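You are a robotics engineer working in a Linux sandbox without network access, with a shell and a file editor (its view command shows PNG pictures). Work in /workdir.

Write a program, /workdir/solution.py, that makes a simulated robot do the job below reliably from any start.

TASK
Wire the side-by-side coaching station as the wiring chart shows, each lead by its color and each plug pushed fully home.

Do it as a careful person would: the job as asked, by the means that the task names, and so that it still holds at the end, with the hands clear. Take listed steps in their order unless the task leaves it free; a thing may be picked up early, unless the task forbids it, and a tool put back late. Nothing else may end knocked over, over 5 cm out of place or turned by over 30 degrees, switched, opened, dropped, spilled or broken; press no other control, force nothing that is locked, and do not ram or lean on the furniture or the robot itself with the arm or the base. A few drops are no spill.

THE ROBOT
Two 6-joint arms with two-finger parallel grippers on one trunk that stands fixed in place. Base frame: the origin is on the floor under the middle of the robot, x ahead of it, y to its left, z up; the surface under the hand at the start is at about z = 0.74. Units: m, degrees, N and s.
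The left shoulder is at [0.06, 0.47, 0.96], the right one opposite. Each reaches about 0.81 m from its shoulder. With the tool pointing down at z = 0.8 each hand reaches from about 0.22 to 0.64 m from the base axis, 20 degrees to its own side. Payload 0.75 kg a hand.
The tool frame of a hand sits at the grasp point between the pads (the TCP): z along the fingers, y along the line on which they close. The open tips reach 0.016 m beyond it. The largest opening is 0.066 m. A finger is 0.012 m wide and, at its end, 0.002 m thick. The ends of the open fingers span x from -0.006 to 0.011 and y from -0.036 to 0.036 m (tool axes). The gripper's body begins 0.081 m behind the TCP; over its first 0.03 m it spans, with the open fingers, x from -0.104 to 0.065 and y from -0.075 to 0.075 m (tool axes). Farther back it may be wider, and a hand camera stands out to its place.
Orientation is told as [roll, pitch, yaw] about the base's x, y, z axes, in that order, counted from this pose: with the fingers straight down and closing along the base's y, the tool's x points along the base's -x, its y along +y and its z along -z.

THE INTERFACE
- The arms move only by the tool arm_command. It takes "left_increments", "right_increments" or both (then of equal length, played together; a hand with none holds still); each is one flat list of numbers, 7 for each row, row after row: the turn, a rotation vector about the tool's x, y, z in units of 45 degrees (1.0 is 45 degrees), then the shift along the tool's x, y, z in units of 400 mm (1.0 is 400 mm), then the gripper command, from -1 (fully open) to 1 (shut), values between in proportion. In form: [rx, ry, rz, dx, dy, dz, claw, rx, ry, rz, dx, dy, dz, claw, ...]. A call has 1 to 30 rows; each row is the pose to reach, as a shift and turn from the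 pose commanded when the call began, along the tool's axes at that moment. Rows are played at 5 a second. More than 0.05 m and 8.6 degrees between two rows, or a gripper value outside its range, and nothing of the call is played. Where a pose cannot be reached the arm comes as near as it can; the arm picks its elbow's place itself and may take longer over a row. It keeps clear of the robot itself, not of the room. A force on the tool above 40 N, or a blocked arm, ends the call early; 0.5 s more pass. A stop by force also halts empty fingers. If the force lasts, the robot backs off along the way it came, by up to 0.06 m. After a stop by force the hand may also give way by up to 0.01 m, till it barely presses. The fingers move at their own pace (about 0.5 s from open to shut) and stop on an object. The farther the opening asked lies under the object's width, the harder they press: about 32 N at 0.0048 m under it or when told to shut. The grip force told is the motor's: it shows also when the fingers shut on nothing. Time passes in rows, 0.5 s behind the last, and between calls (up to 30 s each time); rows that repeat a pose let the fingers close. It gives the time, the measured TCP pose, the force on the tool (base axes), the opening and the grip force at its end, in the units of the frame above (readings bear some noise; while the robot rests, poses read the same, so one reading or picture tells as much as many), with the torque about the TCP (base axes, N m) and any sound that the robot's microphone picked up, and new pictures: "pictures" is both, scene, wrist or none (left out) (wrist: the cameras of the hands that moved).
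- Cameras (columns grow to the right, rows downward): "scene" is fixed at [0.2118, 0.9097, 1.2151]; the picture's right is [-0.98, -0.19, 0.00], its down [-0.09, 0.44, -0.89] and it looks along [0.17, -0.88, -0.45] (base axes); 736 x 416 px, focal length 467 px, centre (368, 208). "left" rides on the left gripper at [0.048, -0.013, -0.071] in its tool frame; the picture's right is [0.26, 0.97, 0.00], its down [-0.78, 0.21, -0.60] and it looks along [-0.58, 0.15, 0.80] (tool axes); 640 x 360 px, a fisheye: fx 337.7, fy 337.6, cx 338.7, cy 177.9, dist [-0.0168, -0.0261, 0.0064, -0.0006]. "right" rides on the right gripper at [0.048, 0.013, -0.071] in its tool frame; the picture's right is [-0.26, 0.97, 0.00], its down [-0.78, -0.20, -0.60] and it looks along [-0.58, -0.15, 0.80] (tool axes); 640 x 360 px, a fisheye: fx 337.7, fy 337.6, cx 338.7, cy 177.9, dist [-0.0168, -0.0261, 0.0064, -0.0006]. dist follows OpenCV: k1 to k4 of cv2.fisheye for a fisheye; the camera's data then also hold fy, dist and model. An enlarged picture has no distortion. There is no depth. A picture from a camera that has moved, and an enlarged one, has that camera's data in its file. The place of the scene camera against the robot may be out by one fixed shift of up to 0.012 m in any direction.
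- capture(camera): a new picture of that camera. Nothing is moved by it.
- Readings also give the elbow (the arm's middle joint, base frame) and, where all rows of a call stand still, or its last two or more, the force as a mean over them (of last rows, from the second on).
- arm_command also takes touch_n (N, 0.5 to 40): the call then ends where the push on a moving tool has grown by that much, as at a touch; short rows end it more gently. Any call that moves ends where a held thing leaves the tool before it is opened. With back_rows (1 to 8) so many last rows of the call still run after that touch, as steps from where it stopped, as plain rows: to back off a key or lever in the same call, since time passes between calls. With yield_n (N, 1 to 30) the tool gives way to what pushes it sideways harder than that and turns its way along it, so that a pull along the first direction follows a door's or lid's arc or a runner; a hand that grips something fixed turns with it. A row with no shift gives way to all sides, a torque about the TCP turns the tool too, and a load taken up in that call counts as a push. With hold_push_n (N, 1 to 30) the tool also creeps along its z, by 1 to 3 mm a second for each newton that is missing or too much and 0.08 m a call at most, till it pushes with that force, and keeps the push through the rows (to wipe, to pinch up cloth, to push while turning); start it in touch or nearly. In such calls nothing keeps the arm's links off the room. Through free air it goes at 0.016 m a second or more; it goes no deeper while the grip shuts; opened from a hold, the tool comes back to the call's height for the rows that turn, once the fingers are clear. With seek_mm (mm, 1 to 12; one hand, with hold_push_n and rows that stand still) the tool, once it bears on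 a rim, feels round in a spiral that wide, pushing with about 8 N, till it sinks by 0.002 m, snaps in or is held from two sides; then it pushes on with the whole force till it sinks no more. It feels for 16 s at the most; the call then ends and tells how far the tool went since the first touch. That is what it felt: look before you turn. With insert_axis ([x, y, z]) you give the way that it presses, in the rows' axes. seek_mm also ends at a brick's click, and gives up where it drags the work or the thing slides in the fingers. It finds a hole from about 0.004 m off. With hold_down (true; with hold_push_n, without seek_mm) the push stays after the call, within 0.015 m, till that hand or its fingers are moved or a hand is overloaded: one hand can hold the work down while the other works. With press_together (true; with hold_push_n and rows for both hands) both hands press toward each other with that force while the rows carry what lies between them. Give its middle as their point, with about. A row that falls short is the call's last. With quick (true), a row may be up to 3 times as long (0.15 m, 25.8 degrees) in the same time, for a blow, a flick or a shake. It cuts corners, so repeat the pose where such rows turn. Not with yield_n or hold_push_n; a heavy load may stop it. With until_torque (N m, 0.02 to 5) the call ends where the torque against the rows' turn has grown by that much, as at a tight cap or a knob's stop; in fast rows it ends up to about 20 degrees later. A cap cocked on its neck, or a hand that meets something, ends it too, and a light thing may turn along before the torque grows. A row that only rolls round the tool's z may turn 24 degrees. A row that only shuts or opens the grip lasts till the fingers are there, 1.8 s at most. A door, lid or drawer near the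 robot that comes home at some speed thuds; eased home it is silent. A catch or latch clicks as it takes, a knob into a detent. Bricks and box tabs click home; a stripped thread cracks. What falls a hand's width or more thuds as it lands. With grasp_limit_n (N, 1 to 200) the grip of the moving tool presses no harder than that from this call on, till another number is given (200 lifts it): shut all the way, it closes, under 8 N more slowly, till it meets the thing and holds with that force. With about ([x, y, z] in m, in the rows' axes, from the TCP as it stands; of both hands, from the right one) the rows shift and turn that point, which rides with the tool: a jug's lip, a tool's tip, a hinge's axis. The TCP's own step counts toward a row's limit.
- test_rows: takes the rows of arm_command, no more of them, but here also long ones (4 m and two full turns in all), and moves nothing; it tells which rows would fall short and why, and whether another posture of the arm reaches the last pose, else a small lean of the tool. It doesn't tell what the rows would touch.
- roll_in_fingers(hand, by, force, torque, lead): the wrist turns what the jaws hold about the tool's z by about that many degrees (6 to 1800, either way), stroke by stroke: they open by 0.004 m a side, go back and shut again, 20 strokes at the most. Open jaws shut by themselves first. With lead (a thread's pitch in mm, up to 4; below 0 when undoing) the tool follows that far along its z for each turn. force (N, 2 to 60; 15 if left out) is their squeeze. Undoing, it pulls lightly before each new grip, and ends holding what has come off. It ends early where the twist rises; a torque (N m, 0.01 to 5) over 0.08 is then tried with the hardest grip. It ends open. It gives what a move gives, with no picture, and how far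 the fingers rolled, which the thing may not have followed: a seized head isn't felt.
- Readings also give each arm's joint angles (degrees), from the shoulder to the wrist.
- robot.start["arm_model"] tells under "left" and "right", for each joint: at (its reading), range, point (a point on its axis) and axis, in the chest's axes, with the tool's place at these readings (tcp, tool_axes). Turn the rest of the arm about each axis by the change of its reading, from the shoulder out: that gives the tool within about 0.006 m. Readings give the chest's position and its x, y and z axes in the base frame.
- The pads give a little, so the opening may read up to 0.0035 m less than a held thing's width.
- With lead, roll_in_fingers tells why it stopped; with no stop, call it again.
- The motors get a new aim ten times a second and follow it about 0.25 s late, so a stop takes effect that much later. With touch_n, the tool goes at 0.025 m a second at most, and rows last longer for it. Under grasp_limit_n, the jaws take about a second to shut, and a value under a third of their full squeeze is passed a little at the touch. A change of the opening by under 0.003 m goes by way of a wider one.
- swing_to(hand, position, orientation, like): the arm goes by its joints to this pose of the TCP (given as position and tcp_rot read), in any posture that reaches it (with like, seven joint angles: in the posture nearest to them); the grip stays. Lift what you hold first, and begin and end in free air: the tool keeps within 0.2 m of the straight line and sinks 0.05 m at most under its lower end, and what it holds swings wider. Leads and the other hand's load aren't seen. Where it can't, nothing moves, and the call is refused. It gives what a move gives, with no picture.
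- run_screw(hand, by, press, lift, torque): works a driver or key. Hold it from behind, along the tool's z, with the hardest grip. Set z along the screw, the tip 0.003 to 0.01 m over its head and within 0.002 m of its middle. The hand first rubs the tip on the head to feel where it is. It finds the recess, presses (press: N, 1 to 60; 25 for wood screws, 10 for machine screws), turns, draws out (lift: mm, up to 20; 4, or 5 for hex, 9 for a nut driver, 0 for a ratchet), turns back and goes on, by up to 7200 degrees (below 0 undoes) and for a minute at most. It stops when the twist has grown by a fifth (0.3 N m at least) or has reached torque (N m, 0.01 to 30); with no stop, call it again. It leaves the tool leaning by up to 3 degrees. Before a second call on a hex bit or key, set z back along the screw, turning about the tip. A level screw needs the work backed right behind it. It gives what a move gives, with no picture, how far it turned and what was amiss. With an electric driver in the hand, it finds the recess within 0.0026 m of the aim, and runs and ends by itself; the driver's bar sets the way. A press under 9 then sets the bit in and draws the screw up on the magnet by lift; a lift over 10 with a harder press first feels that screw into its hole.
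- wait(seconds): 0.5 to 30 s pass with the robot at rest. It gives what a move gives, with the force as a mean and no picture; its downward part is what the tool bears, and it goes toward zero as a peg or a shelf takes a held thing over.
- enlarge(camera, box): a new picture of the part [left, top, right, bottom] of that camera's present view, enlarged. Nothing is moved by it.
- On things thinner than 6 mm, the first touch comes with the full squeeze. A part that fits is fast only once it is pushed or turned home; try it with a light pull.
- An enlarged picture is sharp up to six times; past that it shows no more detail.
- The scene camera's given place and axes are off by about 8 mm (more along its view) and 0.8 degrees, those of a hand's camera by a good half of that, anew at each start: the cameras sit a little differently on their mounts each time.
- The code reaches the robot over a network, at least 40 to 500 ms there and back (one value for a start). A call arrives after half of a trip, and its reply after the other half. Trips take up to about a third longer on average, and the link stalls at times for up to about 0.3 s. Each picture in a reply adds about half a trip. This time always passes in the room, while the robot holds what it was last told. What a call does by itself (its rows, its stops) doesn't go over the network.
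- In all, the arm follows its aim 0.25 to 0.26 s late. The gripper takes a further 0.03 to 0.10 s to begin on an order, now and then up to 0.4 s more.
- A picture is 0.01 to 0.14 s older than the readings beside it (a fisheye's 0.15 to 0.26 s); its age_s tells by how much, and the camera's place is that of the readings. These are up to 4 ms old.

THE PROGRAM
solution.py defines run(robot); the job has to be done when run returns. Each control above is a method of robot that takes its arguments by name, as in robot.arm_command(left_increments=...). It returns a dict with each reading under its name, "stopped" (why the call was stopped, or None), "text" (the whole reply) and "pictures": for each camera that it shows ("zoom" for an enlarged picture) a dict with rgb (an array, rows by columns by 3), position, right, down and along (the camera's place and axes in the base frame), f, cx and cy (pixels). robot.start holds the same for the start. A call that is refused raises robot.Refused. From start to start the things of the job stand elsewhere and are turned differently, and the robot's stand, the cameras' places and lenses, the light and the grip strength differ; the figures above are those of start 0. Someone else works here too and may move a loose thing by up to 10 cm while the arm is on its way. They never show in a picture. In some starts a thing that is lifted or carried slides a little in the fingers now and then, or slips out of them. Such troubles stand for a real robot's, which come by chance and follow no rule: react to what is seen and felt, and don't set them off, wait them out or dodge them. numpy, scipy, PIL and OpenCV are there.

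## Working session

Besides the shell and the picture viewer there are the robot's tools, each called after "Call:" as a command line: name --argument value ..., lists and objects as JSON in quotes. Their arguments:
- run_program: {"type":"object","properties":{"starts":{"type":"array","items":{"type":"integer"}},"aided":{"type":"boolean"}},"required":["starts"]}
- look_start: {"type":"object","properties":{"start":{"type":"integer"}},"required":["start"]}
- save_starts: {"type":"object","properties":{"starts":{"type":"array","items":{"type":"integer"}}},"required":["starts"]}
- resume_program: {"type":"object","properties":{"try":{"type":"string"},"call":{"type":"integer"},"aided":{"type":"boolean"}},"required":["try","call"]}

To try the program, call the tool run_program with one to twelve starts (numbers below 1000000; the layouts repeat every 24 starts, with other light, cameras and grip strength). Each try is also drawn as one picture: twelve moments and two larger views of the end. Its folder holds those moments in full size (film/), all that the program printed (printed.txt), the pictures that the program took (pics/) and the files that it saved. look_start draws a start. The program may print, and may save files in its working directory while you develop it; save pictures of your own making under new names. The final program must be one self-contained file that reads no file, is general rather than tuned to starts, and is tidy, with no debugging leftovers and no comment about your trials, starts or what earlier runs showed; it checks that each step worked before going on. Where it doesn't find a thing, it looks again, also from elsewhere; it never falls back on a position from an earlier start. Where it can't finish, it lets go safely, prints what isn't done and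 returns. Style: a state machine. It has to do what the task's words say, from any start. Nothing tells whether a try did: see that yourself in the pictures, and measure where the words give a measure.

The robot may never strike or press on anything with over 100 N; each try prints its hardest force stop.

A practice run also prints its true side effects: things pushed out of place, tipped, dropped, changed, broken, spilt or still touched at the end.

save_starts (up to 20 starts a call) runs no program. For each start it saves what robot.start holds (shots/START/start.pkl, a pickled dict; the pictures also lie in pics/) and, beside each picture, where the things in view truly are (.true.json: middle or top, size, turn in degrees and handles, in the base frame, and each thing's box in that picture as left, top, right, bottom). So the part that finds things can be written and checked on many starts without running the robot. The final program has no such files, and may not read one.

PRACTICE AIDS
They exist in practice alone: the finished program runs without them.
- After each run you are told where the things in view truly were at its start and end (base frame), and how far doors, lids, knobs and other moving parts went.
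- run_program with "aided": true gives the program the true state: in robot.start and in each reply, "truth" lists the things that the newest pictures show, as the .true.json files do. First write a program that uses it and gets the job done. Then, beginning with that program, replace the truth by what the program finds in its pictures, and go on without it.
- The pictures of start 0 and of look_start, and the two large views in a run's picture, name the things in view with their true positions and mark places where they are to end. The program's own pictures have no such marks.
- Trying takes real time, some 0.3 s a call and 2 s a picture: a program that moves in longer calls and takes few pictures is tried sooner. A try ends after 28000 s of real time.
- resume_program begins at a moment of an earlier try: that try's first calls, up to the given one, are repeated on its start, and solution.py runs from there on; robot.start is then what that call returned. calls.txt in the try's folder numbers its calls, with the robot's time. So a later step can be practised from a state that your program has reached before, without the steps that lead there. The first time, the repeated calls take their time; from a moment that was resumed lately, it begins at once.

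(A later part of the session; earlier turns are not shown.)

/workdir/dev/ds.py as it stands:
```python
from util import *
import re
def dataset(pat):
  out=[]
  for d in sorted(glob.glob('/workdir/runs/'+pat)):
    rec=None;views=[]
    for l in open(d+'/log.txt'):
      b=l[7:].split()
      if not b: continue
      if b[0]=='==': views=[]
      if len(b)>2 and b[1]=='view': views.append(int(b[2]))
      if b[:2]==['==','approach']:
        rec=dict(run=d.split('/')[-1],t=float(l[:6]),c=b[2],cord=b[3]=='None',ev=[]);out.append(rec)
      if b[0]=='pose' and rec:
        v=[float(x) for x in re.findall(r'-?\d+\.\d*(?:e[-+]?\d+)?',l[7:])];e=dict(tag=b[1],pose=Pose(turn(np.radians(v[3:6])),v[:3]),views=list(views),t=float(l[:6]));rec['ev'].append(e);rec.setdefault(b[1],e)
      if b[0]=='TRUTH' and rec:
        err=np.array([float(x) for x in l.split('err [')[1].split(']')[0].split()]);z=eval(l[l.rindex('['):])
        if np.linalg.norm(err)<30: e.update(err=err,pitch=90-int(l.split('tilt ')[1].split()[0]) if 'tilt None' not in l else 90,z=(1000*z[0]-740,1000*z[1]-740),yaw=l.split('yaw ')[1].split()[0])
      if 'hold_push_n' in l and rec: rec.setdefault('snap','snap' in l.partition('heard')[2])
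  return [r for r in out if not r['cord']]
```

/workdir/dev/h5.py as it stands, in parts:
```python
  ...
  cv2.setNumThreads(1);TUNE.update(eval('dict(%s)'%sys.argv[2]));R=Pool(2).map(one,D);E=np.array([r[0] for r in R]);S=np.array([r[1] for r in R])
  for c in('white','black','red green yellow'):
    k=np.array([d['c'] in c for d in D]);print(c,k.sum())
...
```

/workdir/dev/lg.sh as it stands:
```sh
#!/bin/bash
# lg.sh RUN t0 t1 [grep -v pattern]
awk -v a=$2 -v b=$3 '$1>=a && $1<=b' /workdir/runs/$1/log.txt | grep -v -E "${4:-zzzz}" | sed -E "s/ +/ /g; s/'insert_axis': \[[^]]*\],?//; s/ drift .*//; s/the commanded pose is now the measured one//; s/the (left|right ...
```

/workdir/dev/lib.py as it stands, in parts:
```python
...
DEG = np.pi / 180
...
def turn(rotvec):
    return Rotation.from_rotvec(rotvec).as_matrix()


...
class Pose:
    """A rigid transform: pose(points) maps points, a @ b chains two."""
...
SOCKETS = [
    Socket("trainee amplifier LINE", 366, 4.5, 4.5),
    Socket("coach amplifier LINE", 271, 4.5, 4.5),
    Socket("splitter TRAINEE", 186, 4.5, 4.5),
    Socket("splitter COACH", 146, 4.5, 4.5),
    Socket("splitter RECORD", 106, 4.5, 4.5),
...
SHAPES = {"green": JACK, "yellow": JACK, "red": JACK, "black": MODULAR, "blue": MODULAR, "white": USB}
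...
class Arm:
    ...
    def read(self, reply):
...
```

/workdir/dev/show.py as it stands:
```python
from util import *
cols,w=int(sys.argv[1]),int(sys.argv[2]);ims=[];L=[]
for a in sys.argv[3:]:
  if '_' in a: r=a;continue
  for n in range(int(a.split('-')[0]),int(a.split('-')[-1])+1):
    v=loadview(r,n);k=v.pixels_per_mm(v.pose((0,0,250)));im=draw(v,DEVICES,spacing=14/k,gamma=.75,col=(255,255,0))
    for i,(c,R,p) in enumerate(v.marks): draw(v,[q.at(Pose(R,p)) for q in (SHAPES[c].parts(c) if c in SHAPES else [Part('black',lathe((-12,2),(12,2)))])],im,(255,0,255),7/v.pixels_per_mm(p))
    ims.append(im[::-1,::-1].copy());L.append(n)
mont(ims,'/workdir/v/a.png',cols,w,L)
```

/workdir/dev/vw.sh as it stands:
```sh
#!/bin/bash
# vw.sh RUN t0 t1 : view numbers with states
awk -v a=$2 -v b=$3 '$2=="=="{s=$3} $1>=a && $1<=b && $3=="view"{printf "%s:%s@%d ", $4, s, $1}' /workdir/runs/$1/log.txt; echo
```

```bash
cd /workdir/dev; cat > tipstat.py <<'E'
from ds import *
# true tip offset before the push, using the truth in the base frame against the final seated places
for r in dataset(sys.argv[1]):
    ev=r['ev']
    for i,b in enumerate(ev):
        if b['tag']=='before' and 'err' in b: pass
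import re
rows=[]
for d in sorted(glob.glob('/workdir/runs/'+sys.argv[1])):
    L=open(d+'/log.txt').read().split('\n');recs=[];cur=None
    for l in L:
        b=l[7:].split()
        if b[:2]==['==','align']: col=b[2];sock=' '.join(b[3:-1]);cur=None
        if b[:2]==['pose','before']: bel=[float(x) for x in re.findall(r'-?\d+\.\d*(?:e[-+]?\d+)?',l[7:])]
        if b[:2]==['TRUTH','before']:
            c=1000*np.array(eval(l[l.index('['):l.index(']')+1]));yaw=float(l.split('yaw ')[1].split()[0]);tilt=l.split('tilt ')[1].split()[0]
            cur=dict(t=float(l[:6]),col=col,sock=sock,c=c,yaw=(yaw+180)%180-90,pitch=90-int(tilt) if tilt!='None' else 0,bel=bel,push=[]);recs.append(cur)
        if 'hold_push_n' in l and cur: cur['push'].append((float(l[:6]),'snap' in l.partition('heard')[2]));cur['arm']=b[1]
        if b[:2]==['TRUTH','pushed'] and cur: cur['end']=1000*np.array(eval(l[l.index('['):l.index(']')+1]))
    S={s.name:s for s in SOCKETS}
    ok=[r for r in recs if r['col']!='blue' and r['push'] and r['push'][-1][1] and 'end' in r]
    if not ok: continue
    y0=np.mean([r['end'][1]-S[r['sock']].y for r in ok])
    for r in recs:
        if r['col']=='blue' or not r['push']: continue
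        h=(SHAPES[r['col']].tip[0]+36)/2;ty=r['c'][1]-y0-S[r['sock']].y+h*r['yaw']*DEG;tz=r['c'][2]-768.2-h*r['pitch']*DEG
        P=Pose(turn(np.radians(r['bel'][3:6])),r['bel'][:3]);bt=P(SHAPES[r['col']].tip[0]*X)-S[r['sock']].centre
        rows.append((d[-7:],r['t'],r['col'],r['sock'],r['arm'],ty,tz,r['yaw'],r['pitch'],bt[1],bt[2],r['bel'][5],r['bel'][4],r['push'][0][0]-r['t'],r['push'][0][1]))
for r in rows:
    if not r[-1] or r[-2]>7.5: print('%s %4.0f %-6s %-22s %s true y%5.1f z%5.1f yaw%3.0f pitch%3.0f | believed y%5.1f z%5.1f yaw%4.1f pitch%4.1f | %2.0fs %s'%r)
for c in('red green yellow','black','white'):
  for a in'lr':
    A=np.array([r[5:14] for r in rows if r[2] in c and r[4]==a])
    if len(A): print(c,a,len(A),'mean',A.mean(0),'sd',A.std(0))
E
python tipstat.py '015*'
```

```text
start24  178 white  recorder USB           r true y  1.0 z  0.2 yaw  0 pitch -1 | believed y  0.6 z -0.2 yaw 0.2 pitch 0.1 |  8s True
start24  476 yellow splitter COACH         l true y  0.6 z  0.4 yaw -1 pitch  1 | believed y  0.9 z -0.3 yaw 0.3 pitch-0.1 |  4s False
start24  530 yellow splitter COACH         l true y  0.0 z -1.2 yaw  0 pitch  0 | believed y  0.3 z -0.7 yaw 0.2 pitch 0.0 |  3s False
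start27  174 yellow splitter COACH         l true y  0.0 z  0.4 yaw  0 pitch  1 | believed y -0.3 z  0.7 yaw-0.3 pitch-0.0 | 18s False
start27  282 yellow coach amplifier LINE   l true y -1.0 z -0.6 yaw  0 pitch  1 | believed y -0.3 z -0.0 yaw-0.4 pitch 0.0 | 20s True
start27  413 red    recorder INPUT         r true y  1.0 z -0.2 yaw  0 pitch  0 | believed y  1.2 z -0.2 yaw-0.0 pitch 0.2 |  9s True
start27  543 white  recorder USB           r true y  0.0 z  0.8 yaw  0 pitch  0 | believed y -0.3 z -0.5 yaw 0.1 pitch-0.0 |  4s False
start27  631 green  trainee amplifier LINE l true y -1.0 z -0.6 yaw  0 pitch  1 | believed y -0.9 z -0.3 yaw-0.4 pitch 0.0 |  5s False
start27  682 black  console AUDIO          l true y  0.0 z  0.8 yaw  0 pitch  0 | believed y -0.0 z -0.6 yaw 0.1 pitch 0.1 |  9s True
start27  734 black  splitter PHONE         l true y  0.0 z -0.6 yaw  0 pitch  1 | believed y -0.0 z -0.2 yaw 0.1 pitch 0.1 | 11s True
start34  328 red    recorder INPUT         r true y  0.0 z -0.2 yaw  0 pitch  0 | believed y  0.4 z -0.3 yaw 0.2 pitch-0.0 |  9s True
start34  462 green  trainee amplifier LINE l true y  0.0 z -0.6 yaw  0 pitch  1 | believed y  0.5 z -0.7 yaw-0.1 pitch-0.1 | 10s True
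start34  752 black  console AUDIO          l true y -0.3 z  1.7 yaw -3 pitch -2 | believed y -0.7 z  0.5 yaw-0.2 pitch-0.1 |  3s False
start36  256 yellow coach amplifier LINE   l true y -0.9 z  0.9 yaw  0 pitch  2 | believed y -0.2 z -1.1 yaw 0.1 pitch 0.2 | 11s True
start36  298 green  splitter TRAINEE       l true y  1.1 z  0.2 yaw  0 pitch -1 | believed y  0.9 z -0.1 yaw 0.3 pitch-0.2 |  8s True
start36  341 green  trainee amplifier LINE l true y  0.1 z -0.2 yaw  0 pitch  0 | believed y  0.1 z -0.5 yaw 0.0 pitch 0.4 |  5s False
start36  658 black  splitter PHONE         l true y -0.9 z  0.8 yaw  0 pitch  0 | believed y -0.5 z -0.1 yaw 0.2 pitch 0.0 | 18s False
start39  209 yellow coach amplifier LINE   l true y -0.9 z -0.6 yaw  0 pitch  1 | believed y -0.8 z -0.5 yaw-0.1 pitch-0.0 |  8s True
start39  252 red    recorder INPUT         r true y  0.7 z  0.8 yaw -1 pitch  0 | believed y -0.0 z  0.7 yaw-0.1 pitch 0.0 |  9s True
start39  310 red    splitter RECORD        l true y  0.1 z -0.2 yaw  0 pitch  0 | believed y -0.9 z -0.4 yaw 0.1 pitch 0.1 |  4s False
start39  322 red    splitter RECORD        l true y -0.3 z -1.4 yaw -1 pitch  5 | believed y  0.3 z -0.8 yaw-0.1 pitch-0.1 |  4s False
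start39  529 green  trainee amplifier LINE l true y  0.1 z -0.2 yaw  0 pitch  0 | believed y -0.4 z -0.3 yaw-0.1 pitch 0.0 | 10s True
start39  626 black  splitter PHONE         l true y -0.9 z  0.8 yaw  0 pitch  0 | believed y -1.1 z -0.3 yaw 0.1 pitch 0.2 | 19s False
start39  737 white  hub USB                r true y  0.1 z  0.2 yaw  0 pitch -1 | believed y -0.0 z -0.8 yaw-0.2 pitch 0.1 |  9s True
start39  782 white  recorder USB           r true y  0.1 z -0.8 yaw  0 pitch -1 | believed y -0.3 z -0.8 yaw-0.1 pitch 0.1 | 10s True
start45  303 red    recorder INPUT         r true y -0.3 z -0.2 yaw -1 pitch  0 | believed y -0.7 z -0.2 yaw-0.4 pitch-0.0 |  8s True
start45  486 white  hub USB                r true y  0.1 z -0.2 yaw  0 pitch  0 | believed y -0.2 z -0.4 yaw-0.1 pitch-0.2 | 10s True
start45  846 green  trainee amplifier LINE l true y  0.5 z -0.6 yaw  1 pitch  1 | believed y -0.0 z -0.6 yaw 0.2 pitch 0.0 |  3s False
start45  856 green  trainee amplifier LINE l true y  0.1 z -0.6 yaw  0 pitch  1 | believed y  0.4 z -0.6 yaw-0.2 pitch 0.1 |  9s True
start46  160 yellow splitter COACH         l true y -0.7 z -0.3 yaw -2 pitch  7 | believed y  0.3 z -0.4 yaw-0.1 pitch-0.1 |  4s False
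start46  402 red    recorder INPUT         r true y -0.2 z -0.1 yaw -1 pitch  2 | believed y -0.3 z -0.1 yaw-0.1 pitch 0.3 |  8s True
start46  613 black  splitter PHONE         l true y -1.8 z  1.4 yaw  0 pitch  1 | believed y -1.1 z  0.6 yaw-0.0 pitch-0.0 | 11s False
start46  786 white  hub USB                r true y  0.2 z  0.2 yaw  0 pitch -1 | believed y -0.1 z -0.8 yaw-0.1 pitch 0.1 |  9s True
start47  176 yellow splitter COACH         l true y  0.0 z  0.8 yaw  0 pitch  0 | believed y -0.7 z  0.8 yaw-0.2 pitch-0.2 |  8s True
red green yellow l 43 mean [-0.02 -0.26 -0.02  0.88  0.03 -0.35 -0.02  0.07  6.17] sd [0.57 0.62 0.46 1.3  0.52 0.42 0.19 0.13 3.41]
red green yellow r 9 mean [-0.04 -0.23 -0.22  0.33  0.24 -0.07 -0.02  0.11  7.16] sd [0.82 0.58 0.63 0.67 0.61 0.4  0.18 0.13 1.79]
black l 12 mean [-0.57  0.65 -0.5   0.17 -0.41 -0.07  0.02  0.04  7.8 ] sd [0.63 0.75 0.96 1.14 0.64 0.55 0.13 0.08 5.36]
black r 7 mean [-0.34  0.82 -0.29  0.29  0.15  0.15 -0.01 -0.03  4.53] sd [1.03 0.9  0.45 0.7  0.69 0.31 0.18 0.1  0.56]
white r 16 mean [ 0.09  0.15  0.06 -0.56  0.01 -0.42 -0.03  0.02  6.25] sd [0.63 0.6  0.24 0.7  0.42 0.46 0.14 0.12 2.13]
```

```bash
cd /workdir/dev; python - <<'E'
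import glob,re,numpy as np
np.set_printoptions(precision=1,suppress=True,linewidth=200)
for d in sorted(glob.glob('/workdir/runs/015*')):
    st=None;g=[]
    for l in open(d+'/log.txt'):
        b=l[7:].split()
        if b and b[0]=='==':
            if st=='align' and len(g)>3: print(d[-7:],l[:6],*[x[1:] for x in g[2::3]])
            st=b[1];g=[]
        if b and b[0]=='go': g.append(np.array([float(x) for x in l.split('[')[-1].strip(' ]\n').split()]))
E
./lg.sh 015_start24 441 484 "located|learn|pose " | cut -c1-220
```

```text
start24  475.9 [ 3.2 -4.8] [ 0.7 -0.3]
start24  823.6 [ 0.3 -1.6] [-0.6 -0.6]
start27  379.4 [-1.9 -4. ] [-0.2 -0.7]
start34  290.5 [ 0.8 -1.6] [ 0.  -1.8] [ 0.1 -1.6]
start34  382.3 [-1.3 -0.5] [-0.2 -0.7]
start34  751.5 [-0.9 -1.1] [-0.6  0.5]
start36  658.4 [-1.   1.4] [-0.6 -0.1]
start45  130.9 [ 0.2 -1.4] [ 0.2 -0.6]
start45  356.4 [-1.6 -0.4] [ 0.8 -0.7]
start45  620.9 [ 0.8 -1.2] [ 1.8 -1.1] [ 0.2 -0.3]
start45  973.9 [ 1.  -1.2] [0.2 1.7] [0.5 0.8]
start46  159.6 [ 0.2 -1.7] [ 0.4 -0.5]
start47  304.9 [-0.5 -1.6] [-0.8 -0.6]
start47  344.9 [0.1 1.3] [-0.2  0.6]
start47  390.9 [-0.4 -1.3] [ 0.4 -0.7]
start47  518.2 [-0.9 -1.1] [-0.9  0.3]

 441.3 #163 l [-22. 368.2 90.7] F [ 3.3 -0.9 -1.7] gap 20.4 
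 441.3 == choose green trainee amplifier LINE 0
 441.3 order yellow:215 red:230 black:265 blue:236
 441.3 == choose_grasp yellow trainee amplifier LINE 0
 441.3 grasp left [-160.31 343.85 6. ] 74.25 lean 22.0 roll 0.0 False -2.02
 441.3 == approach yellow splitter COACH 0
 447.0 #164 l [-164.6 331.7 66. ] F [ 0.6 -1.1 2.4] gap 44.4   [-0.04 -0.18 -0.48 0.81 0.47 -1.05] [-0.3 2.13 -1.99]
 447.0 #165 view 60 l f 638.4
 447.0 plug yellow [-160.43 342.06 6. ] 74.91 0.5 0.0
 447.0 lying 0.62 0.62 -0.51 0.0 4.51
 447.0 TRUTH hover [0.32, 0.335, 0.746] err [-3.48 2.48 0.47] yaw -16.0 tilt 90 [0.74, 0.752]
 447.0 close 0.48
 447.0 hindrance 0.24 -15.5 pitch -0.0 roll 0.0 covered False room 7.0
 447.0 == take yellow splitter COACH 0
 450.7 #166 l [-160.8 337.9 42.7] F [ 0.2 -1. 1.4] gap 19.4   [ 0.02 0.05 0.18 -0.15 -0.16 0.38] [ 0.6 -0.59 0.72]
 452.9 #167 l [-160.1 338.6 22.4] F [ 2.1 -0.1 2.3] gap 18.8   [ 0.05 -0.1 -0.05 0.6 0.35 -0.34] [ 1.36 0.19 -0.6 ]
 454.1 #168 l [-160.6 338.2 19.1] F [-1.4 3. 4.5] gap 19.2   [ 0.04 0.22 -0.03 0.13 0.05 0.19] [ 0.84 -0.21 1.1 ]
 457.7 #170 l [-156.5 336.4 22.5] F [-0.2 1.8 10. ] gap 10.4 
 457.7 TRUTH gripped [0.326, 0.335, 0.746] err [-2.67 4.62 -2.95] yaw -14.0 tilt 90 [0.737, 0.754]
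 457.7 aloft 1.1 10.4
 457.7 == lift yellow splitter COACH 0
 459.7 #171 l [-160.1 329.3 66.2] F [ 8.5 2.8 -5.3] gap 10.6   [ 0.52 -0.47 0.18 0.86 0.56 0.12] [ 4.39 1.68 -1.86]
 459.7 #172 view 61 l f 685.1
 459.7 fits 0.33 0.45 [-0. 1.51 2.4 4.67 1.05 -5.88]
 459.7 lifted 0.45 [ 0.01 1.4 2.7 4.24 1.1 -5.86]
 459.7 TRUTH lifted [0.323, 0.329, 0.789] err [-2.55 1.35 2. ] yaw -15.0 tilt 89 [0.78, 0.797]
 459.7 == carry yellow splitter COACH 0
 465.9 #173 l [-55.1 157.5 35.1] F [0.4 4.3 1.9] gap 10.4   [ 0.62 -0.9 -0.7 -0.37 -0.64 -0.75] [ -2.76 11.56 -11.56]
 465.9 == align yellow splitter COACH 0
 465.9 #174 view 62 l f 596.6
 465.9 fits 0.34 0.42 [ 0.08 -4.08 1.59 3.76 0.71 -2.5 ]
 465.9 in hand 0.34 [-0.01 -1.52 1.34 0.39 0.45 -0.18]
 465.9 TRUTH align [0.434, 0.148, 0.757] err [-3.82 1.2 1.53] yaw -88.0 tilt 89 [0.748, 0.766]
 469.0 #175 l [-48.4 152.7 41.4] F [-0.6 9.4 -2.2] gap 10.4   [ 0.29 -0.5 -0.26 -0.11 -0.8 -0.41] [-1.72 6.76 -6.05]
 470.2 #176 l [-41.6 150.7 46. ] F [-1.8 11.7 -2.9] gap 10.4   [ 0.37 -0.03 -0.18 -0.03 -0.46 -0.07] [ 0.62 4.8 -1.38]
 471.6 #177 l [-38. 149.2 42.6] F [-4.5 14.2 -0.3] gap 10.4   [ 0.22 -0.52 0.01 -0.14 -0.25 -0.02] [-0.33 3.24 -4.76]
 473.1 #178 l [-44.8 148.7 43.2] F [ 2.8 7. -3.3] gap 10.4   [ 0.36 -0.59 0.2 0.04 -0.01 0.01] [ 1.87 2.78 -4.19]
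 474.4 #179 l [-43.5 146.6 46.6] F [-1.1 11.7 -3. ] gap 10.4   [-0.01 -0.02 -0.07 -0.33 -0.21 0.41] [-1.27 0.71 -0.86]
 475.9 #180 l [-39.1 146.7 47.1] F [-3.8 14.2 0. ] gap 10.4   [-0.16 0.1 -0.3 0.46 -0.05 -0.76] [-1.37 0.71 -0.35]
 475.9 TRUTH before [0.45, 0.136, 0.769] err [-3.8 0.96 1.59] yaw -91.0 tilt 89 [0.76, 0.778]
 475.9 == insert yellow splitter COACH 0
 480.0 TRUTH pushed [0.464, 0.137, 0.766] err [-4.3 0.35 3.33] yaw -89.0 tilt 95 [0.755, 0.777]
 480.0 #182 view 63 l f 1168.4
 483.3 #183 l [-50.6 151.4 43.2] F [ 4. -0.6 -2.4] gap 10.4   [ 0.47 -0.44 -0.11 0.3 -0.2 0.14] [ 1.61 5.43 -4.24]
 483.3 == align yellow splitter COACH 0
 483.3 #184 view 64 l f 632.2
 483.3 fits 0.25 0.33 [ 0.05 1.82 -3.97 4.34 -0.74 -5.69]
 483.3 in hand 0.33 [ 0.06 1.93 -3.88 4.73 -1. -5.82]
 483.3 TRUTH align [0.438, 0.14, 0.766] err [-8.74 -0.01 7.61] yaw -95.0 tilt 92 [0.756, 0.775]
 483.3 !! the plug does not go in as it is held
 483.3 == put_down yellow splitter COACH 1.0
```

```bash
cd /workdir/dev; ./vw.sh 015_start24 60 356; ./lg.sh 015_start24 191 355 "located|learn|pose | go |order" | cut -c1-150 | grep -v "#[0-9]* [lr] .*gap 6[56]" | head -120
```

```text
19:survey@63 20:survey@65 21:survey@70 22:survey@82 23:survey@88 24:approach@101 25:lift@118 26:align@125 27:search@144 28:approach@153 29:lift@164 30:align@171 31:approach@196 32:search@201 33:choose_cord@208 34:approach@218 35:search@235 36:choose_cord@244 37:approach@253 38:search@259 39:choose_cord@268 40:approach@280 41:search@285 42:search@291 43:search@296 44:search@301 45:search@308 46:search@312 47:search@317 48:search@322 49:search@327 50:approach@333 51:choose_cord@341 52:approach@354 

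 196.3 #78 r [-108.9 -241.6 66.7] F [1.7 0.2 1.9] gap 43.8 
 196.3 #79 view 31 r f 620.1
 196.3 lying 0.04 0.04 29.41 -6.93 12.54
 196.3 close -0.55
 196.3 !! it is not where it was seen
 196.3 == choose blue hub VOICE 0.25
 196.3 == search blue hub VOICE 0.25
 201.0 #81 view 32 r f 453.7
 201.0 plug blue [-154.72 -173.51 6.5 ] 75.72 0.57 0.0
 201.0 plug blue [ -14.32 -177.34 6.5 ] 71.35 0.49 0.0
 201.0 == choose_grasp blue hub VOICE 0.25
 201.0 == choose_cord blue None 0.25
 201.0 !! a plug cannot be gripped where it lies
 208.2 #83 view 33 r f 413.9
 208.2 plug blue [ -16.02 -176.87 6.5 ] 70.0 0.54 0.0
 208.2 cord right [ -38.81 -269.93 2. ] 68.0 lean 0.0 roll -12.0 False Tow(end=array([ -16.02, -176.87, 6.5 ]), length=100.0)
 208.2 == approach blue None 0.75
 218.2 #84 r [ -47.7 -264.7 68.5] F [0.7 0.6 1.3] gap 43.8 
 218.2 #85 view 34 r f 646.5
 218.2 close 0.38
 218.2 hindrance 0.0 -15.5 pitch 0.07 roll 0.0 covered False room 13.0
 218.2 == take blue None 0.75
 222.3 #86 r [ -33.8 -271.4 41.2] F [-3.2 -1.8 1.6] gap 16.8 
 223.9 #87 r [ -31.8 -271.3 21.2] F [0.7 0. 2.1] gap 16.8 
 225.5 #88 r [ -33.3 -271.2 20. ] F [-0.3 0.5 2.2] gap 7.8 
 226.7 #89 r [ -32.6 -271.9 16.6] F [-1.7 -1.8 2. ] gap 7.8 
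 228.1 #90 r [ -33.1 -270.9 16.1] F [-3.3 -2.2 1.9] gap 0.0 
 228.1 aloft 0 0.0
 228.1 !! the fingers shut on nothing
 228.1 == let_go blue None 1.75
 229.7 #91 r [ -28. -272.2 17.6] F [ 0.7 -4. 3.7] gap 17.4 
 232.3 #92 r [ -44.6 -268.2 119.5] F [-0.6 -1. -2.5] gap 18.0 
 232.3 == choose blue None 1.75
 232.3 == search blue None 1.75
 235.7 #94 view 35 r f 454.2
 235.7 plug red [-129.85 -11.39 6. ] 92.71 0.44 0.0
 235.7 plug blue [-154.79 -173.92 6.5 ] 74.63 0.68 0.0
 235.7 plug blue [ -13.59 -177.18 6.5 ] 79.03 0.51 0.0
 235.7 == choose_grasp blue None 1.75
 235.7 == choose_cord blue None 1.75
 235.7 !! a plug cannot be gripped where it lies
 244.0 #96 view 36 r f 413.7
 244.0 plug blue [-154.98 -173.81 6.5 ] 73.5 0.55 0.0
 244.0 plug blue [ -17.15 -176.64 6.5 ] 70.76 0.49 0.0
 244.0 cord right [ -39.96 -259.66 2. ] 72.1 lean 0.0 roll -12.0 False Tow(end=array([ -17.15, -176.64, 6.5 ]), length=90.0)
 244.0 == approach blue None 2.25
 253.9 #97 r [ -49.7 -256.6 68.4] F [1.6 1. 1.7] gap 44.0 
 253.9 #98 view 37 r f 649.1
 253.9 plug blue [ -12.8 -173.84 6.5 ] 75.81 0.43 0.0
 253.9 close 0.1
 253.9 !! it is not where it was seen
 253.9 == choose blue None 2.5
 253.9 == search blue None 2.5
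 259.2 #100 view 38 r f 450.9
 259.2 plug red [-82.03 -9.64 6. ] 91.49 0.65 0.0
 259.2 plug blue [-154.28 -173.91 6.5 ] 73.84 0.71 0.0
 259.2 plug blue [ -12.72 -178.01 6.5 ] 85.73 0.61 0.0
 259.2 == choose_grasp blue None 2.5
 259.2 == choose_cord blue None 2.5
 259.2 !! a plug cannot be gripped where it lies
 268.4 #102 view 39 r f 412.5
 268.4 plug blue [ -17.33 -176.99 6.5 ] 70.41 0.47 0.0
 268.4 cord right [ -47.5 -278.83 2. ] 70.41 lean -20.0 roll -12.0 False Tow(end=array([ -17.33, -176.99, 6.5 ]), length=110.0)
 268.4 == approach blue None 3.0
 280.1 #103 r [ -50.5 -260.9 67.3] F [0.4 0.7 1.4] gap 44.0 
 280.1 #104 view 40 r f 672.2
 280.1 close 0.36
 280.1 hindrance 0.02 -15.5 pitch -0.02 roll 0.0 covered False room 7.0
 280.1 !! it does not lie as it seemed to
 280.1 == choose blue None 3.25
 280.1 == search blue None 3.25
 285.4 #106 view 41 r f 454.1
 285.4 plug red [-130.04 -11.01 6. ] 91.79 0.39 0.0
 285.4 plug blue [-154.99 -173.35 6.5 ] 75.27 0.57 0.0
 285.4 plug blue [ -14.79 -177.51 6.5 ] 74.53 0.52 0.0
 291.8 #108 view 42 r f 450.7
 296.9 #110 view 43 r f 449.1
 296.9 plug blue [ -13.86 -171.9 6.5 ] 69.23 0.47 0.0
 301.7 #112 view 44 r f 452.2
 301.7 plug blue [ -14.47 -177.09 6.5 ] 74.27 0.57 0.0
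 308.1 #114 view 45 r f 449.1
 308.1 plug blue [-154.17 -174. 6.5 ] 74.48 0.56 0.0
 308.1 plug blue [ -17.09 -176.58 6.5 ] 68.15 0.46 0.0
 312.5 #116 view 46 r f 453.9
 312.5 plug blue [ -15.58 -176.78 6.5 ] 71.39 0.53 0.0
 317.2 #118 view 47 r f 450.6
 317.2 plug blue [-154.35 -173.39 6.5 ] 73.68 0.59 0.0
 317.2 plug blue [ -15.74 -176.6 6.5 ] 71.94 0.54 0.0
 322.1 #120 view 48 r f 450.6
 322.1 plug blue [ -14.65 -177.58 6.5 ] 74.91 0.59 0.0
 327.5 #122 view 49 r f 449.1
 327.5 plug blue [ -16.87 -176.99 6.5 ] 68.94 0.54 0.0
 327.5 == choose_grasp blue None 3.25
 327.5 grasp right [ -16.87 -176.99 6.5 ] 68.94 lean 16.0 roll -30.0 False 4.72
 327.5 == approach blue hub VOICE 3.25
 333.9 #123 r [ -41.9 -179.3 74.6] F [-0.4 1.1 0.9] gap 44.0 
 333.9 #124 view 50 r f 629.4
 333.9 plug blue [ -12.19 -177.37 6.5 ] 83.77 0.51 0.0
 333.9 lying 0.52 0.8 17.26 -1.79 9.62
 333.9 close 0.8
 333.9 hindrance 0.37 -15.5 pitch 17.26 roll -1.79 covered False room 7.0
 333.9 !! it does not lie as it seemed to
 333.9 == choose blue hub VOICE 3.5
 333.9 == choose_grasp blue hub VOICE 3.5
 333.9 == choose_cord blue None 3.5
 333.9 !! a plug cannot be gripped where it lies
 341.5 #126 view 51 r f 419.7
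 341.5 plug blue [-155.35 -173.65 6.5 ] 75.27 0.63 0.0
 341.5 plug blue [ -15.28 -177.22 6.5 ] 74.4 0.59 0.0
 341.5 cord right [ -22.17 -253.45 2. ] 79.73 lean 0.0 roll -30.0 False Tow(end=array([ -15.28, -177.22, 6.5 ]), length=80.0)
 341.5 == approach blue None 4.0
 354.5 #127 r [ -47.8 -247.4 68.8] F [0.5 0.7 2. ] gap 44.0 
 354.5 #128 view 52 r f 654.4
 354.5 close 0.28
 354.5 hindrance 0.23 -15.5 pitch 0.09 roll 0.0 covered False room 7.0
 354.5 !! it does not lie as it seemed to
 354.5 == choose blue None 4.25
 354.5 == choose_grasp green None 0
 354.5 grasp left [-149.5 477.69 6. ] 111.16 lean 22.0 roll 0.0 False -2.19
```

```bash
cd /workdir/dev; python show.py 3 520 015_start24 19 27 32 33 34 50
```

```text
(no output)
```

View /workdir/v/a.png

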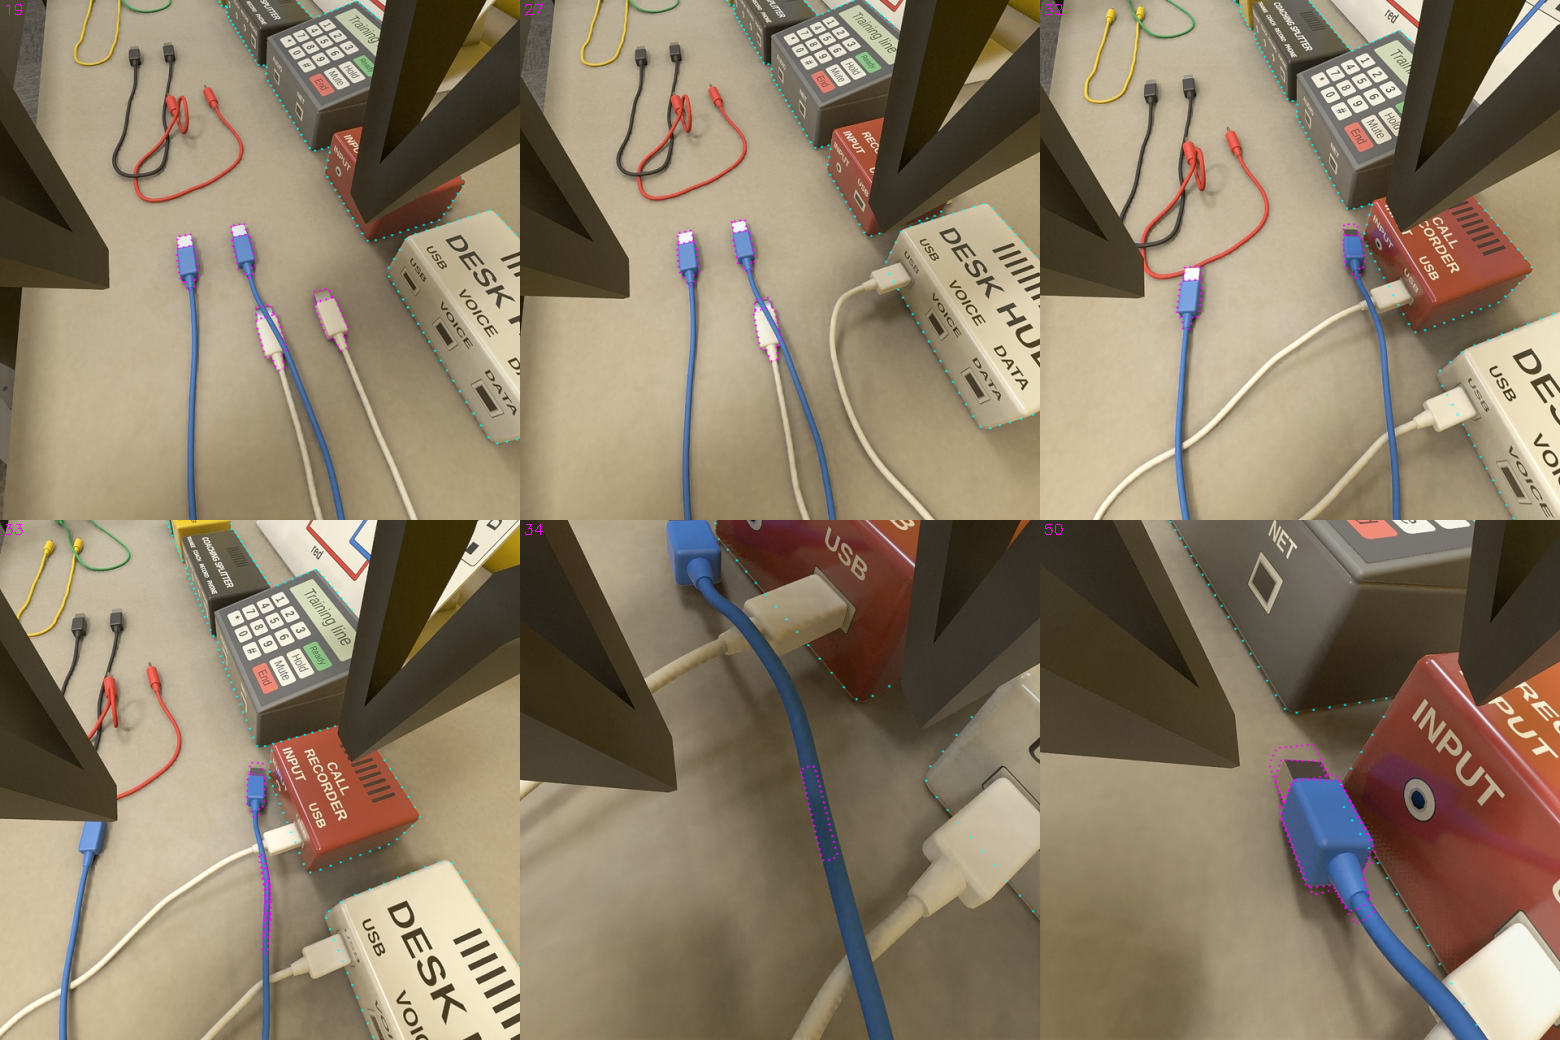

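```bash
cd /workdir/dev; ./vw.sh 015_start45 495 940; ./lg.sh 015_start45 505 520 "located|learn|pose |order" | cut -c1-170;  ./lg.sh 015_start45 625 820 "located|learn|pose | go |order|#|== choose" | cut -c1-150
```

```text
58:search@505 59:approach@508 60:search@525 61:choose_cord@529 62:approach@533 63:choose_cord@540 64:approach@544 65:approach@548 66:search@567 67:choose_cord@571 68:search@580 69:approach@592 70:lift@602 71:align@609 72:search@634 73:choose_cord@639 74:search@642 75:choose_cord@647 76:search@650 77:choose_cord@655 78:search@659 79:choose_cord@664 80:search@670 81:search@676 82:search@680 83:search@684 84:search@688 85:search@693 86:search@697 87:search@702 88:search@707 89:choose_cord@711 90:approach@717 91:search@741 92:search@748 93:search@752 94:search@756 95:search@760 96:search@765 97:search@768 98:search@772 99:search@775 100:choose_cord@779 101:approach@791 102:search@816 103:approach@826 104:lift@835 105:align@842 106:insert@849 107:align@851 108:search@873 109:search@876 110:search@881 111:search@889 112:search@892 113:search@895 114:search@899 115:search@903 116:search@907 117:choose_cord@911 118:approach@916 119:search@937 

 505.0 #219 r [-248.4 -288.4 222.2] F [ 2.2 3.7 -0.2] gap 66.0   [-0.46 -0.11 -0.3 0.79 0.3 -0.89] [ 0.07 -0.83 -2.11]
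 505.0 #220 view 58 r f 449.3
 505.0 plug white [-223.58 -240.63 5. ] 86.62 0.52 0.0
 505.0 == choose_grasp white hub USB 0
 505.0 grasp right [-223.58 -240.63 5. ] 86.62 lean 0.0 roll 30.0 False 4.98
 508.8 #221 r [-201.5 -240.4 71.6] F [0.6 0.1 1.5] gap 44.0   [-0.33 0.06 -0.37 -0.32 0.28 0.38] [-2.93 0.65 -0.64]
 508.8 #222 view 59 r f 648.5
 508.8 plug white [-224.75 -243.61 5. ] 87.33 0.71 0.0
 508.8 lying 0.78 0.77 4.72 2.68 5.16
 508.8 TRUTH hover [0.206, -0.205, 0.745] err [-1.17 2.11 2.33] yaw -3.0 tilt 90 [0.74, 0.75]
 508.8 close 0.71
 508.8 hindrance 0.05 -15.5 pitch -0.0 roll 0.0 covered False room 7.0
 512.6 #223 r [-215.4 -243.7 45.5] F [ 1.8 -0.3 1.6] gap 25.0   [ 0.17 0.05 0.03 -0.02 -0.3 0.17] [ 0.22 -0.6 0.78]
 514.0 #224 r [-215.3 -242.6 22.8] F [-2.8 -2.3 1.8] gap 25.0   [-0.02 -0.28 0.35 0.11 -0.3 -0.23] [ 0.37 0.51 -0.49]
 515.5 #225 r [-214.1 -241.5 21.8] F [-1. -0.7 1.5] gap 21.0 
 516.5 #226 r [-213.9 -241.4 20.8] F [ 5.6 -1.9 11.5] gap 20.6   [ 0.08 0.05 0.39 0.09 -0.11 -0.15] [2.3 1.61 1.02]
 518.1 #227 r [-211. -241.1 24.6] F [ 3.9 -2.3 16.2] gap 0.0 
 518.1 TRUTH gripped [0.203, -0.205, 0.745] err [-9.55 -0.07 -1.35] yaw -2.0 tilt 90 [0.74, 0.75]
 518.1 aloft 1.02 0.0
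 518.1 !! the fingers shut on nothing

 625.4 TRUTH pushed [0.419, 0.225, 0.768] err [0.85 4.34 2.33] yaw -90.0 tilt 90 [0.76, 0.776]
 625.4 == let_go green splitter TRAINEE 0
 629.4 == search green splitter TRAINEE 0
 634.4 plug green [-239.54 364.42 6. ] 89.49 0.67 0.0
 634.4 !! a plug cannot be gripped where it lies
 639.3 plug green [-238.86 364.08 6. ] 89.29 0.66 0.0
 639.3 == search green None 0.5
 642.3 plug green [-239.41 364.66 6. ] 88.75 0.65 0.0
 642.3 !! a plug cannot be gripped where it lies
 647.0 == search green None 1.0
 650.3 plug green [-239.33 364.33 6. ] 89.02 0.66 0.0
 650.3 !! a plug cannot be gripped where it lies
 655.0 plug green [-239.61 363.99 6. ] 90.32 0.68 0.0
 655.0 == search green None 1.5
 659.0 plug green [-239.23 364.06 6. ] 89.21 0.64 0.0
 659.0 !! a plug cannot be gripped where it lies
 664.5 plug green [-239.63 363.7 6. ] 90.44 0.67 0.0
 664.5 == search green None 2.0
 707.4 !! no loose plug is in sight
 711.4 cord left [-200.83 143.17 2. ] -140.0 lean 22.0 roll 0.0 False Tow(end=array([-244.4 , 259.05, 2. ]), length=275.0)
 711.4 == approach green None 2.5
 717.5 TRUTH hover [0.419, 0.225, 0.768] err [192.08 48.83 27.45] yaw -90.0 tilt 90 [0.76, 0.776]
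 717.5 close 0.49
 717.5 hindrance 0.02 -15.5 pitch 0.05 roll 0.0 covered False room 13.0
 717.5 == take green None 2.5
 723.6 TRUTH gripped [0.419, 0.225, 0.768] err [192.17 48.18 27.56] yaw -90.0 tilt 90 [0.76, 0.776]
 723.6 aloft 0.93 2.2
 723.6 == lift green None 2.5
 725.0 == put_down green None 2.5
 731.0 == let_go green None 2.9
 735.0 == search green None 2.9
 775.7 !! no loose plug is in sight
 779.4 cord left [-152.11 187.66 2. ] 103.33 lean 22.0 roll 12.0 False Tow(end=array([-166.75, 240.62, 2. ]), length=80.0)
 779.4 == approach green None 3.4
 791.4 plug green [-190.3 287.75 6. ] 116.46 0.56 0.0
 791.4 TRUTH hover [0.239, 0.329, 0.746] err [-36.71 103.27 4.99] yaw 26.0 tilt 90 [0.739, 0.753]
 791.4 close 0.5
 791.4 hindrance 0.07 -15.5 pitch 0.02 roll 0.0 covered False room 13.0
 791.4 == take green None 3.4
 799.0 TRUTH gripped [0.239, 0.328, 0.746] err [-37.47 101.77 5.08] yaw 25.0 tilt 90 [0.739, 0.753]
 799.0 aloft 0.67 2.4
 799.0 == lift green None 3.4
 800.4 == put_down green None 3.4
 804.0 == let_go green None 3.8
 807.8 == search green None 3.8
 816.2 plug green [-197.69 266.06 6. ] 102.56 0.53 0.0
 816.2 grasp left [-197.69 266.06 6. ] 102.56 lean 16.0 roll 12.0 False 0.85
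 816.2 == approach green trainee amplifier LINE 3.8
```

```bash
cd /workdir/dev; python show.py 3 520 015_start45 58 59 72 73 91 100
```

```text
(no output)
```

View /workdir/v/a.png

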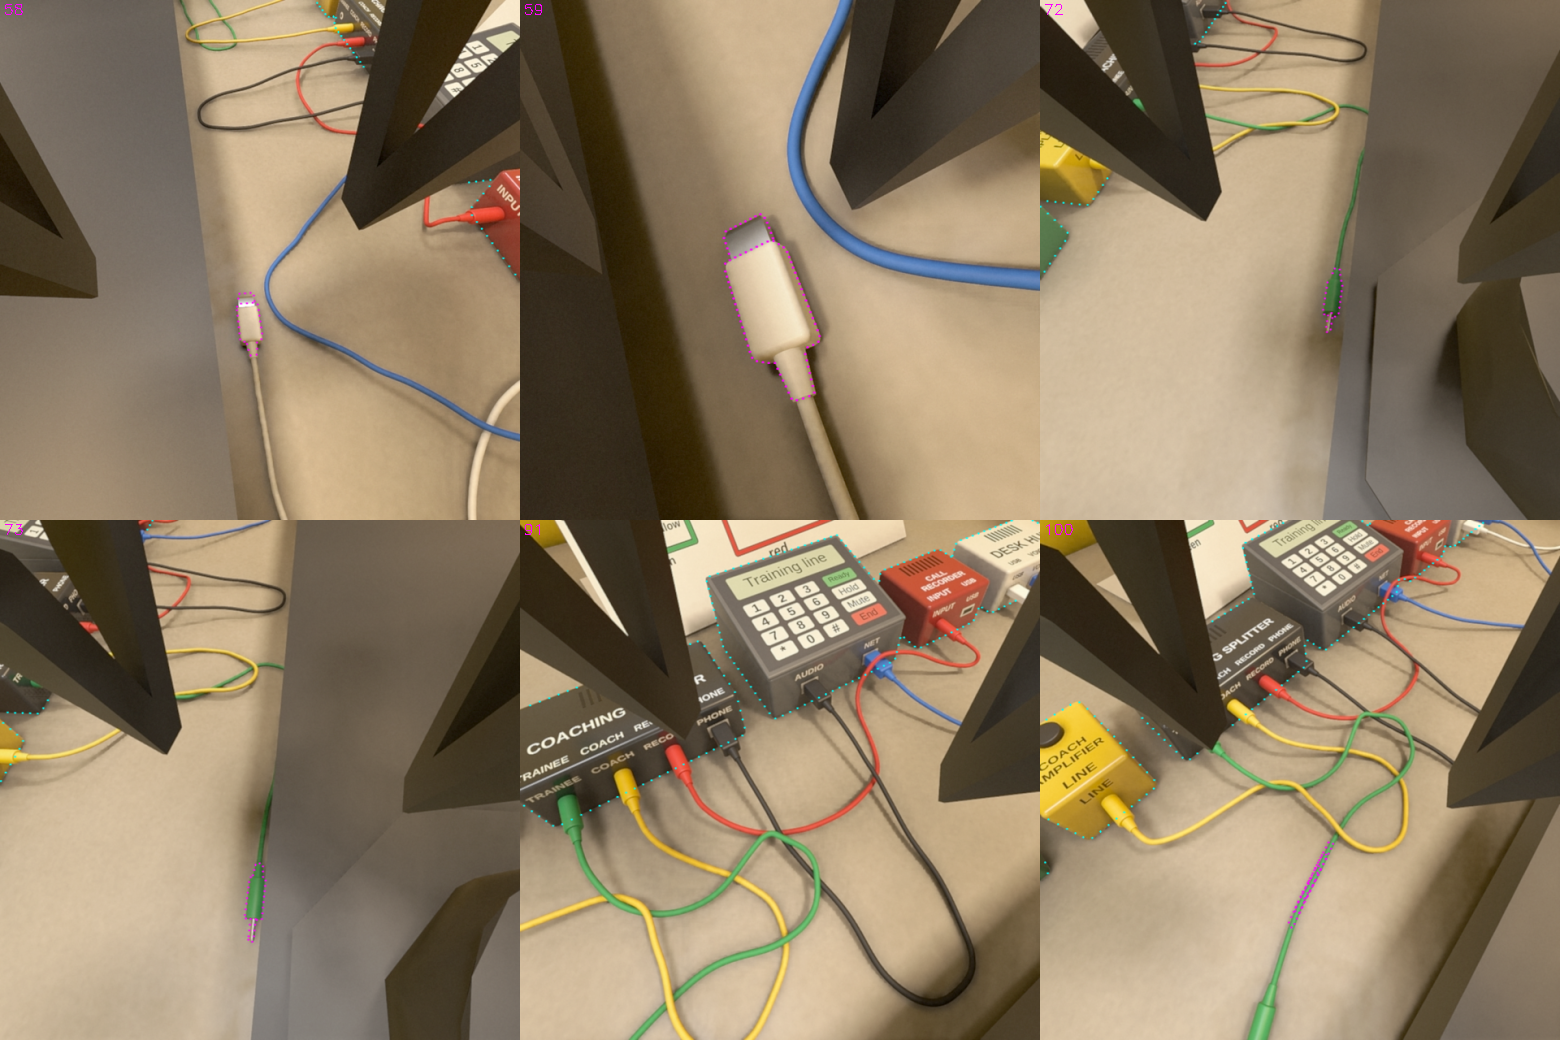

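```bash
cd /workdir/dev; ./lg.sh 015_start45 726 776 "located|learn|pose |order" | cut -c1-70; python show.py 5 330 015_start45 91-99 108-116
```

```text
 729.8 #322 l [-106.7 56. 31.6] F [-1.9 4.2 1.5] gap 2.2   [ 0.1 -0.33
 731.0 #323 l [-103.5 51.5 22.9] F [-2.9 4.3 3.6] gap 2.2   [ 0.06 0.0
 731.0 == let_go green None 2.9
 732.4 #324 l [-104.2 49.5 22.7] F [-3.5 5.1 3.4] gap 18.2 
 735.0 #325 l [-99.2 47.9 119.1] F [ 0. 0.3 -2.1] gap 18.2 
 735.0 == choose green None 2.9
 735.0 == search green None 2.9
 741.4 #326 l [-150.6 67.6 222.1] F [ 2.2 -4.2 0.2] gap 66.0   [ 0.2 0
 741.4 #327 view 91 l f 464.7
 748.6 #328 l [-112. 133.7 220.3] F [ 1.5 -4.1 -0.1] gap 66.0   [ 0.2 
 748.6 #329 view 92 l f 467.1
 752.6 #330 l [-106. 425.6 217.2] F [ 2.9 -0.3 0.4] gap 66.0   [ 0.81 
 752.6 #331 view 93 l f 458.5
 756.1 #332 l [-89.4 602.2 214.6] F [-2.6 -1.3 -0.4] gap 66.0   [ 0.04
 756.1 #333 view 94 l f 453.2
 760.7 #334 l [-152.7 90.4 211.5] F [-1.5 4.1 -1.8] gap 66.0   [-0.27 
 760.7 #335 view 95 l f 461.1
 765.7 #336 l [ 8.1 132.1 213.6] F [-3.5 3.1 -1.7] gap 66.0   [ 0.08 -
 765.7 #337 view 96 l f 459.1
 768.9 #338 l [-28.1 124.9 218.6] F [ 3.8 -2.1 0.9] gap 66.0   [-0.15 
 768.9 #339 view 97 l f 463.1
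 772.1 #340 l [-26.4 124.3 217.8] F [-3.4 2.1 -1.4] gap 66.0   [ 0.08 
 772.1 #341 view 98 l f 464.7
 775.7 #342 l [-52.6 87.1 217.7] F [-1.9 3.1 -0.1] gap 66.0   [-0.08 -
 775.7 #343 view 99 l f 462.7
 775.7 == choose_grasp green None 2.9
 775.7 == choose_cord green None 2.9
 775.7 !! no loose plug is in sight
```

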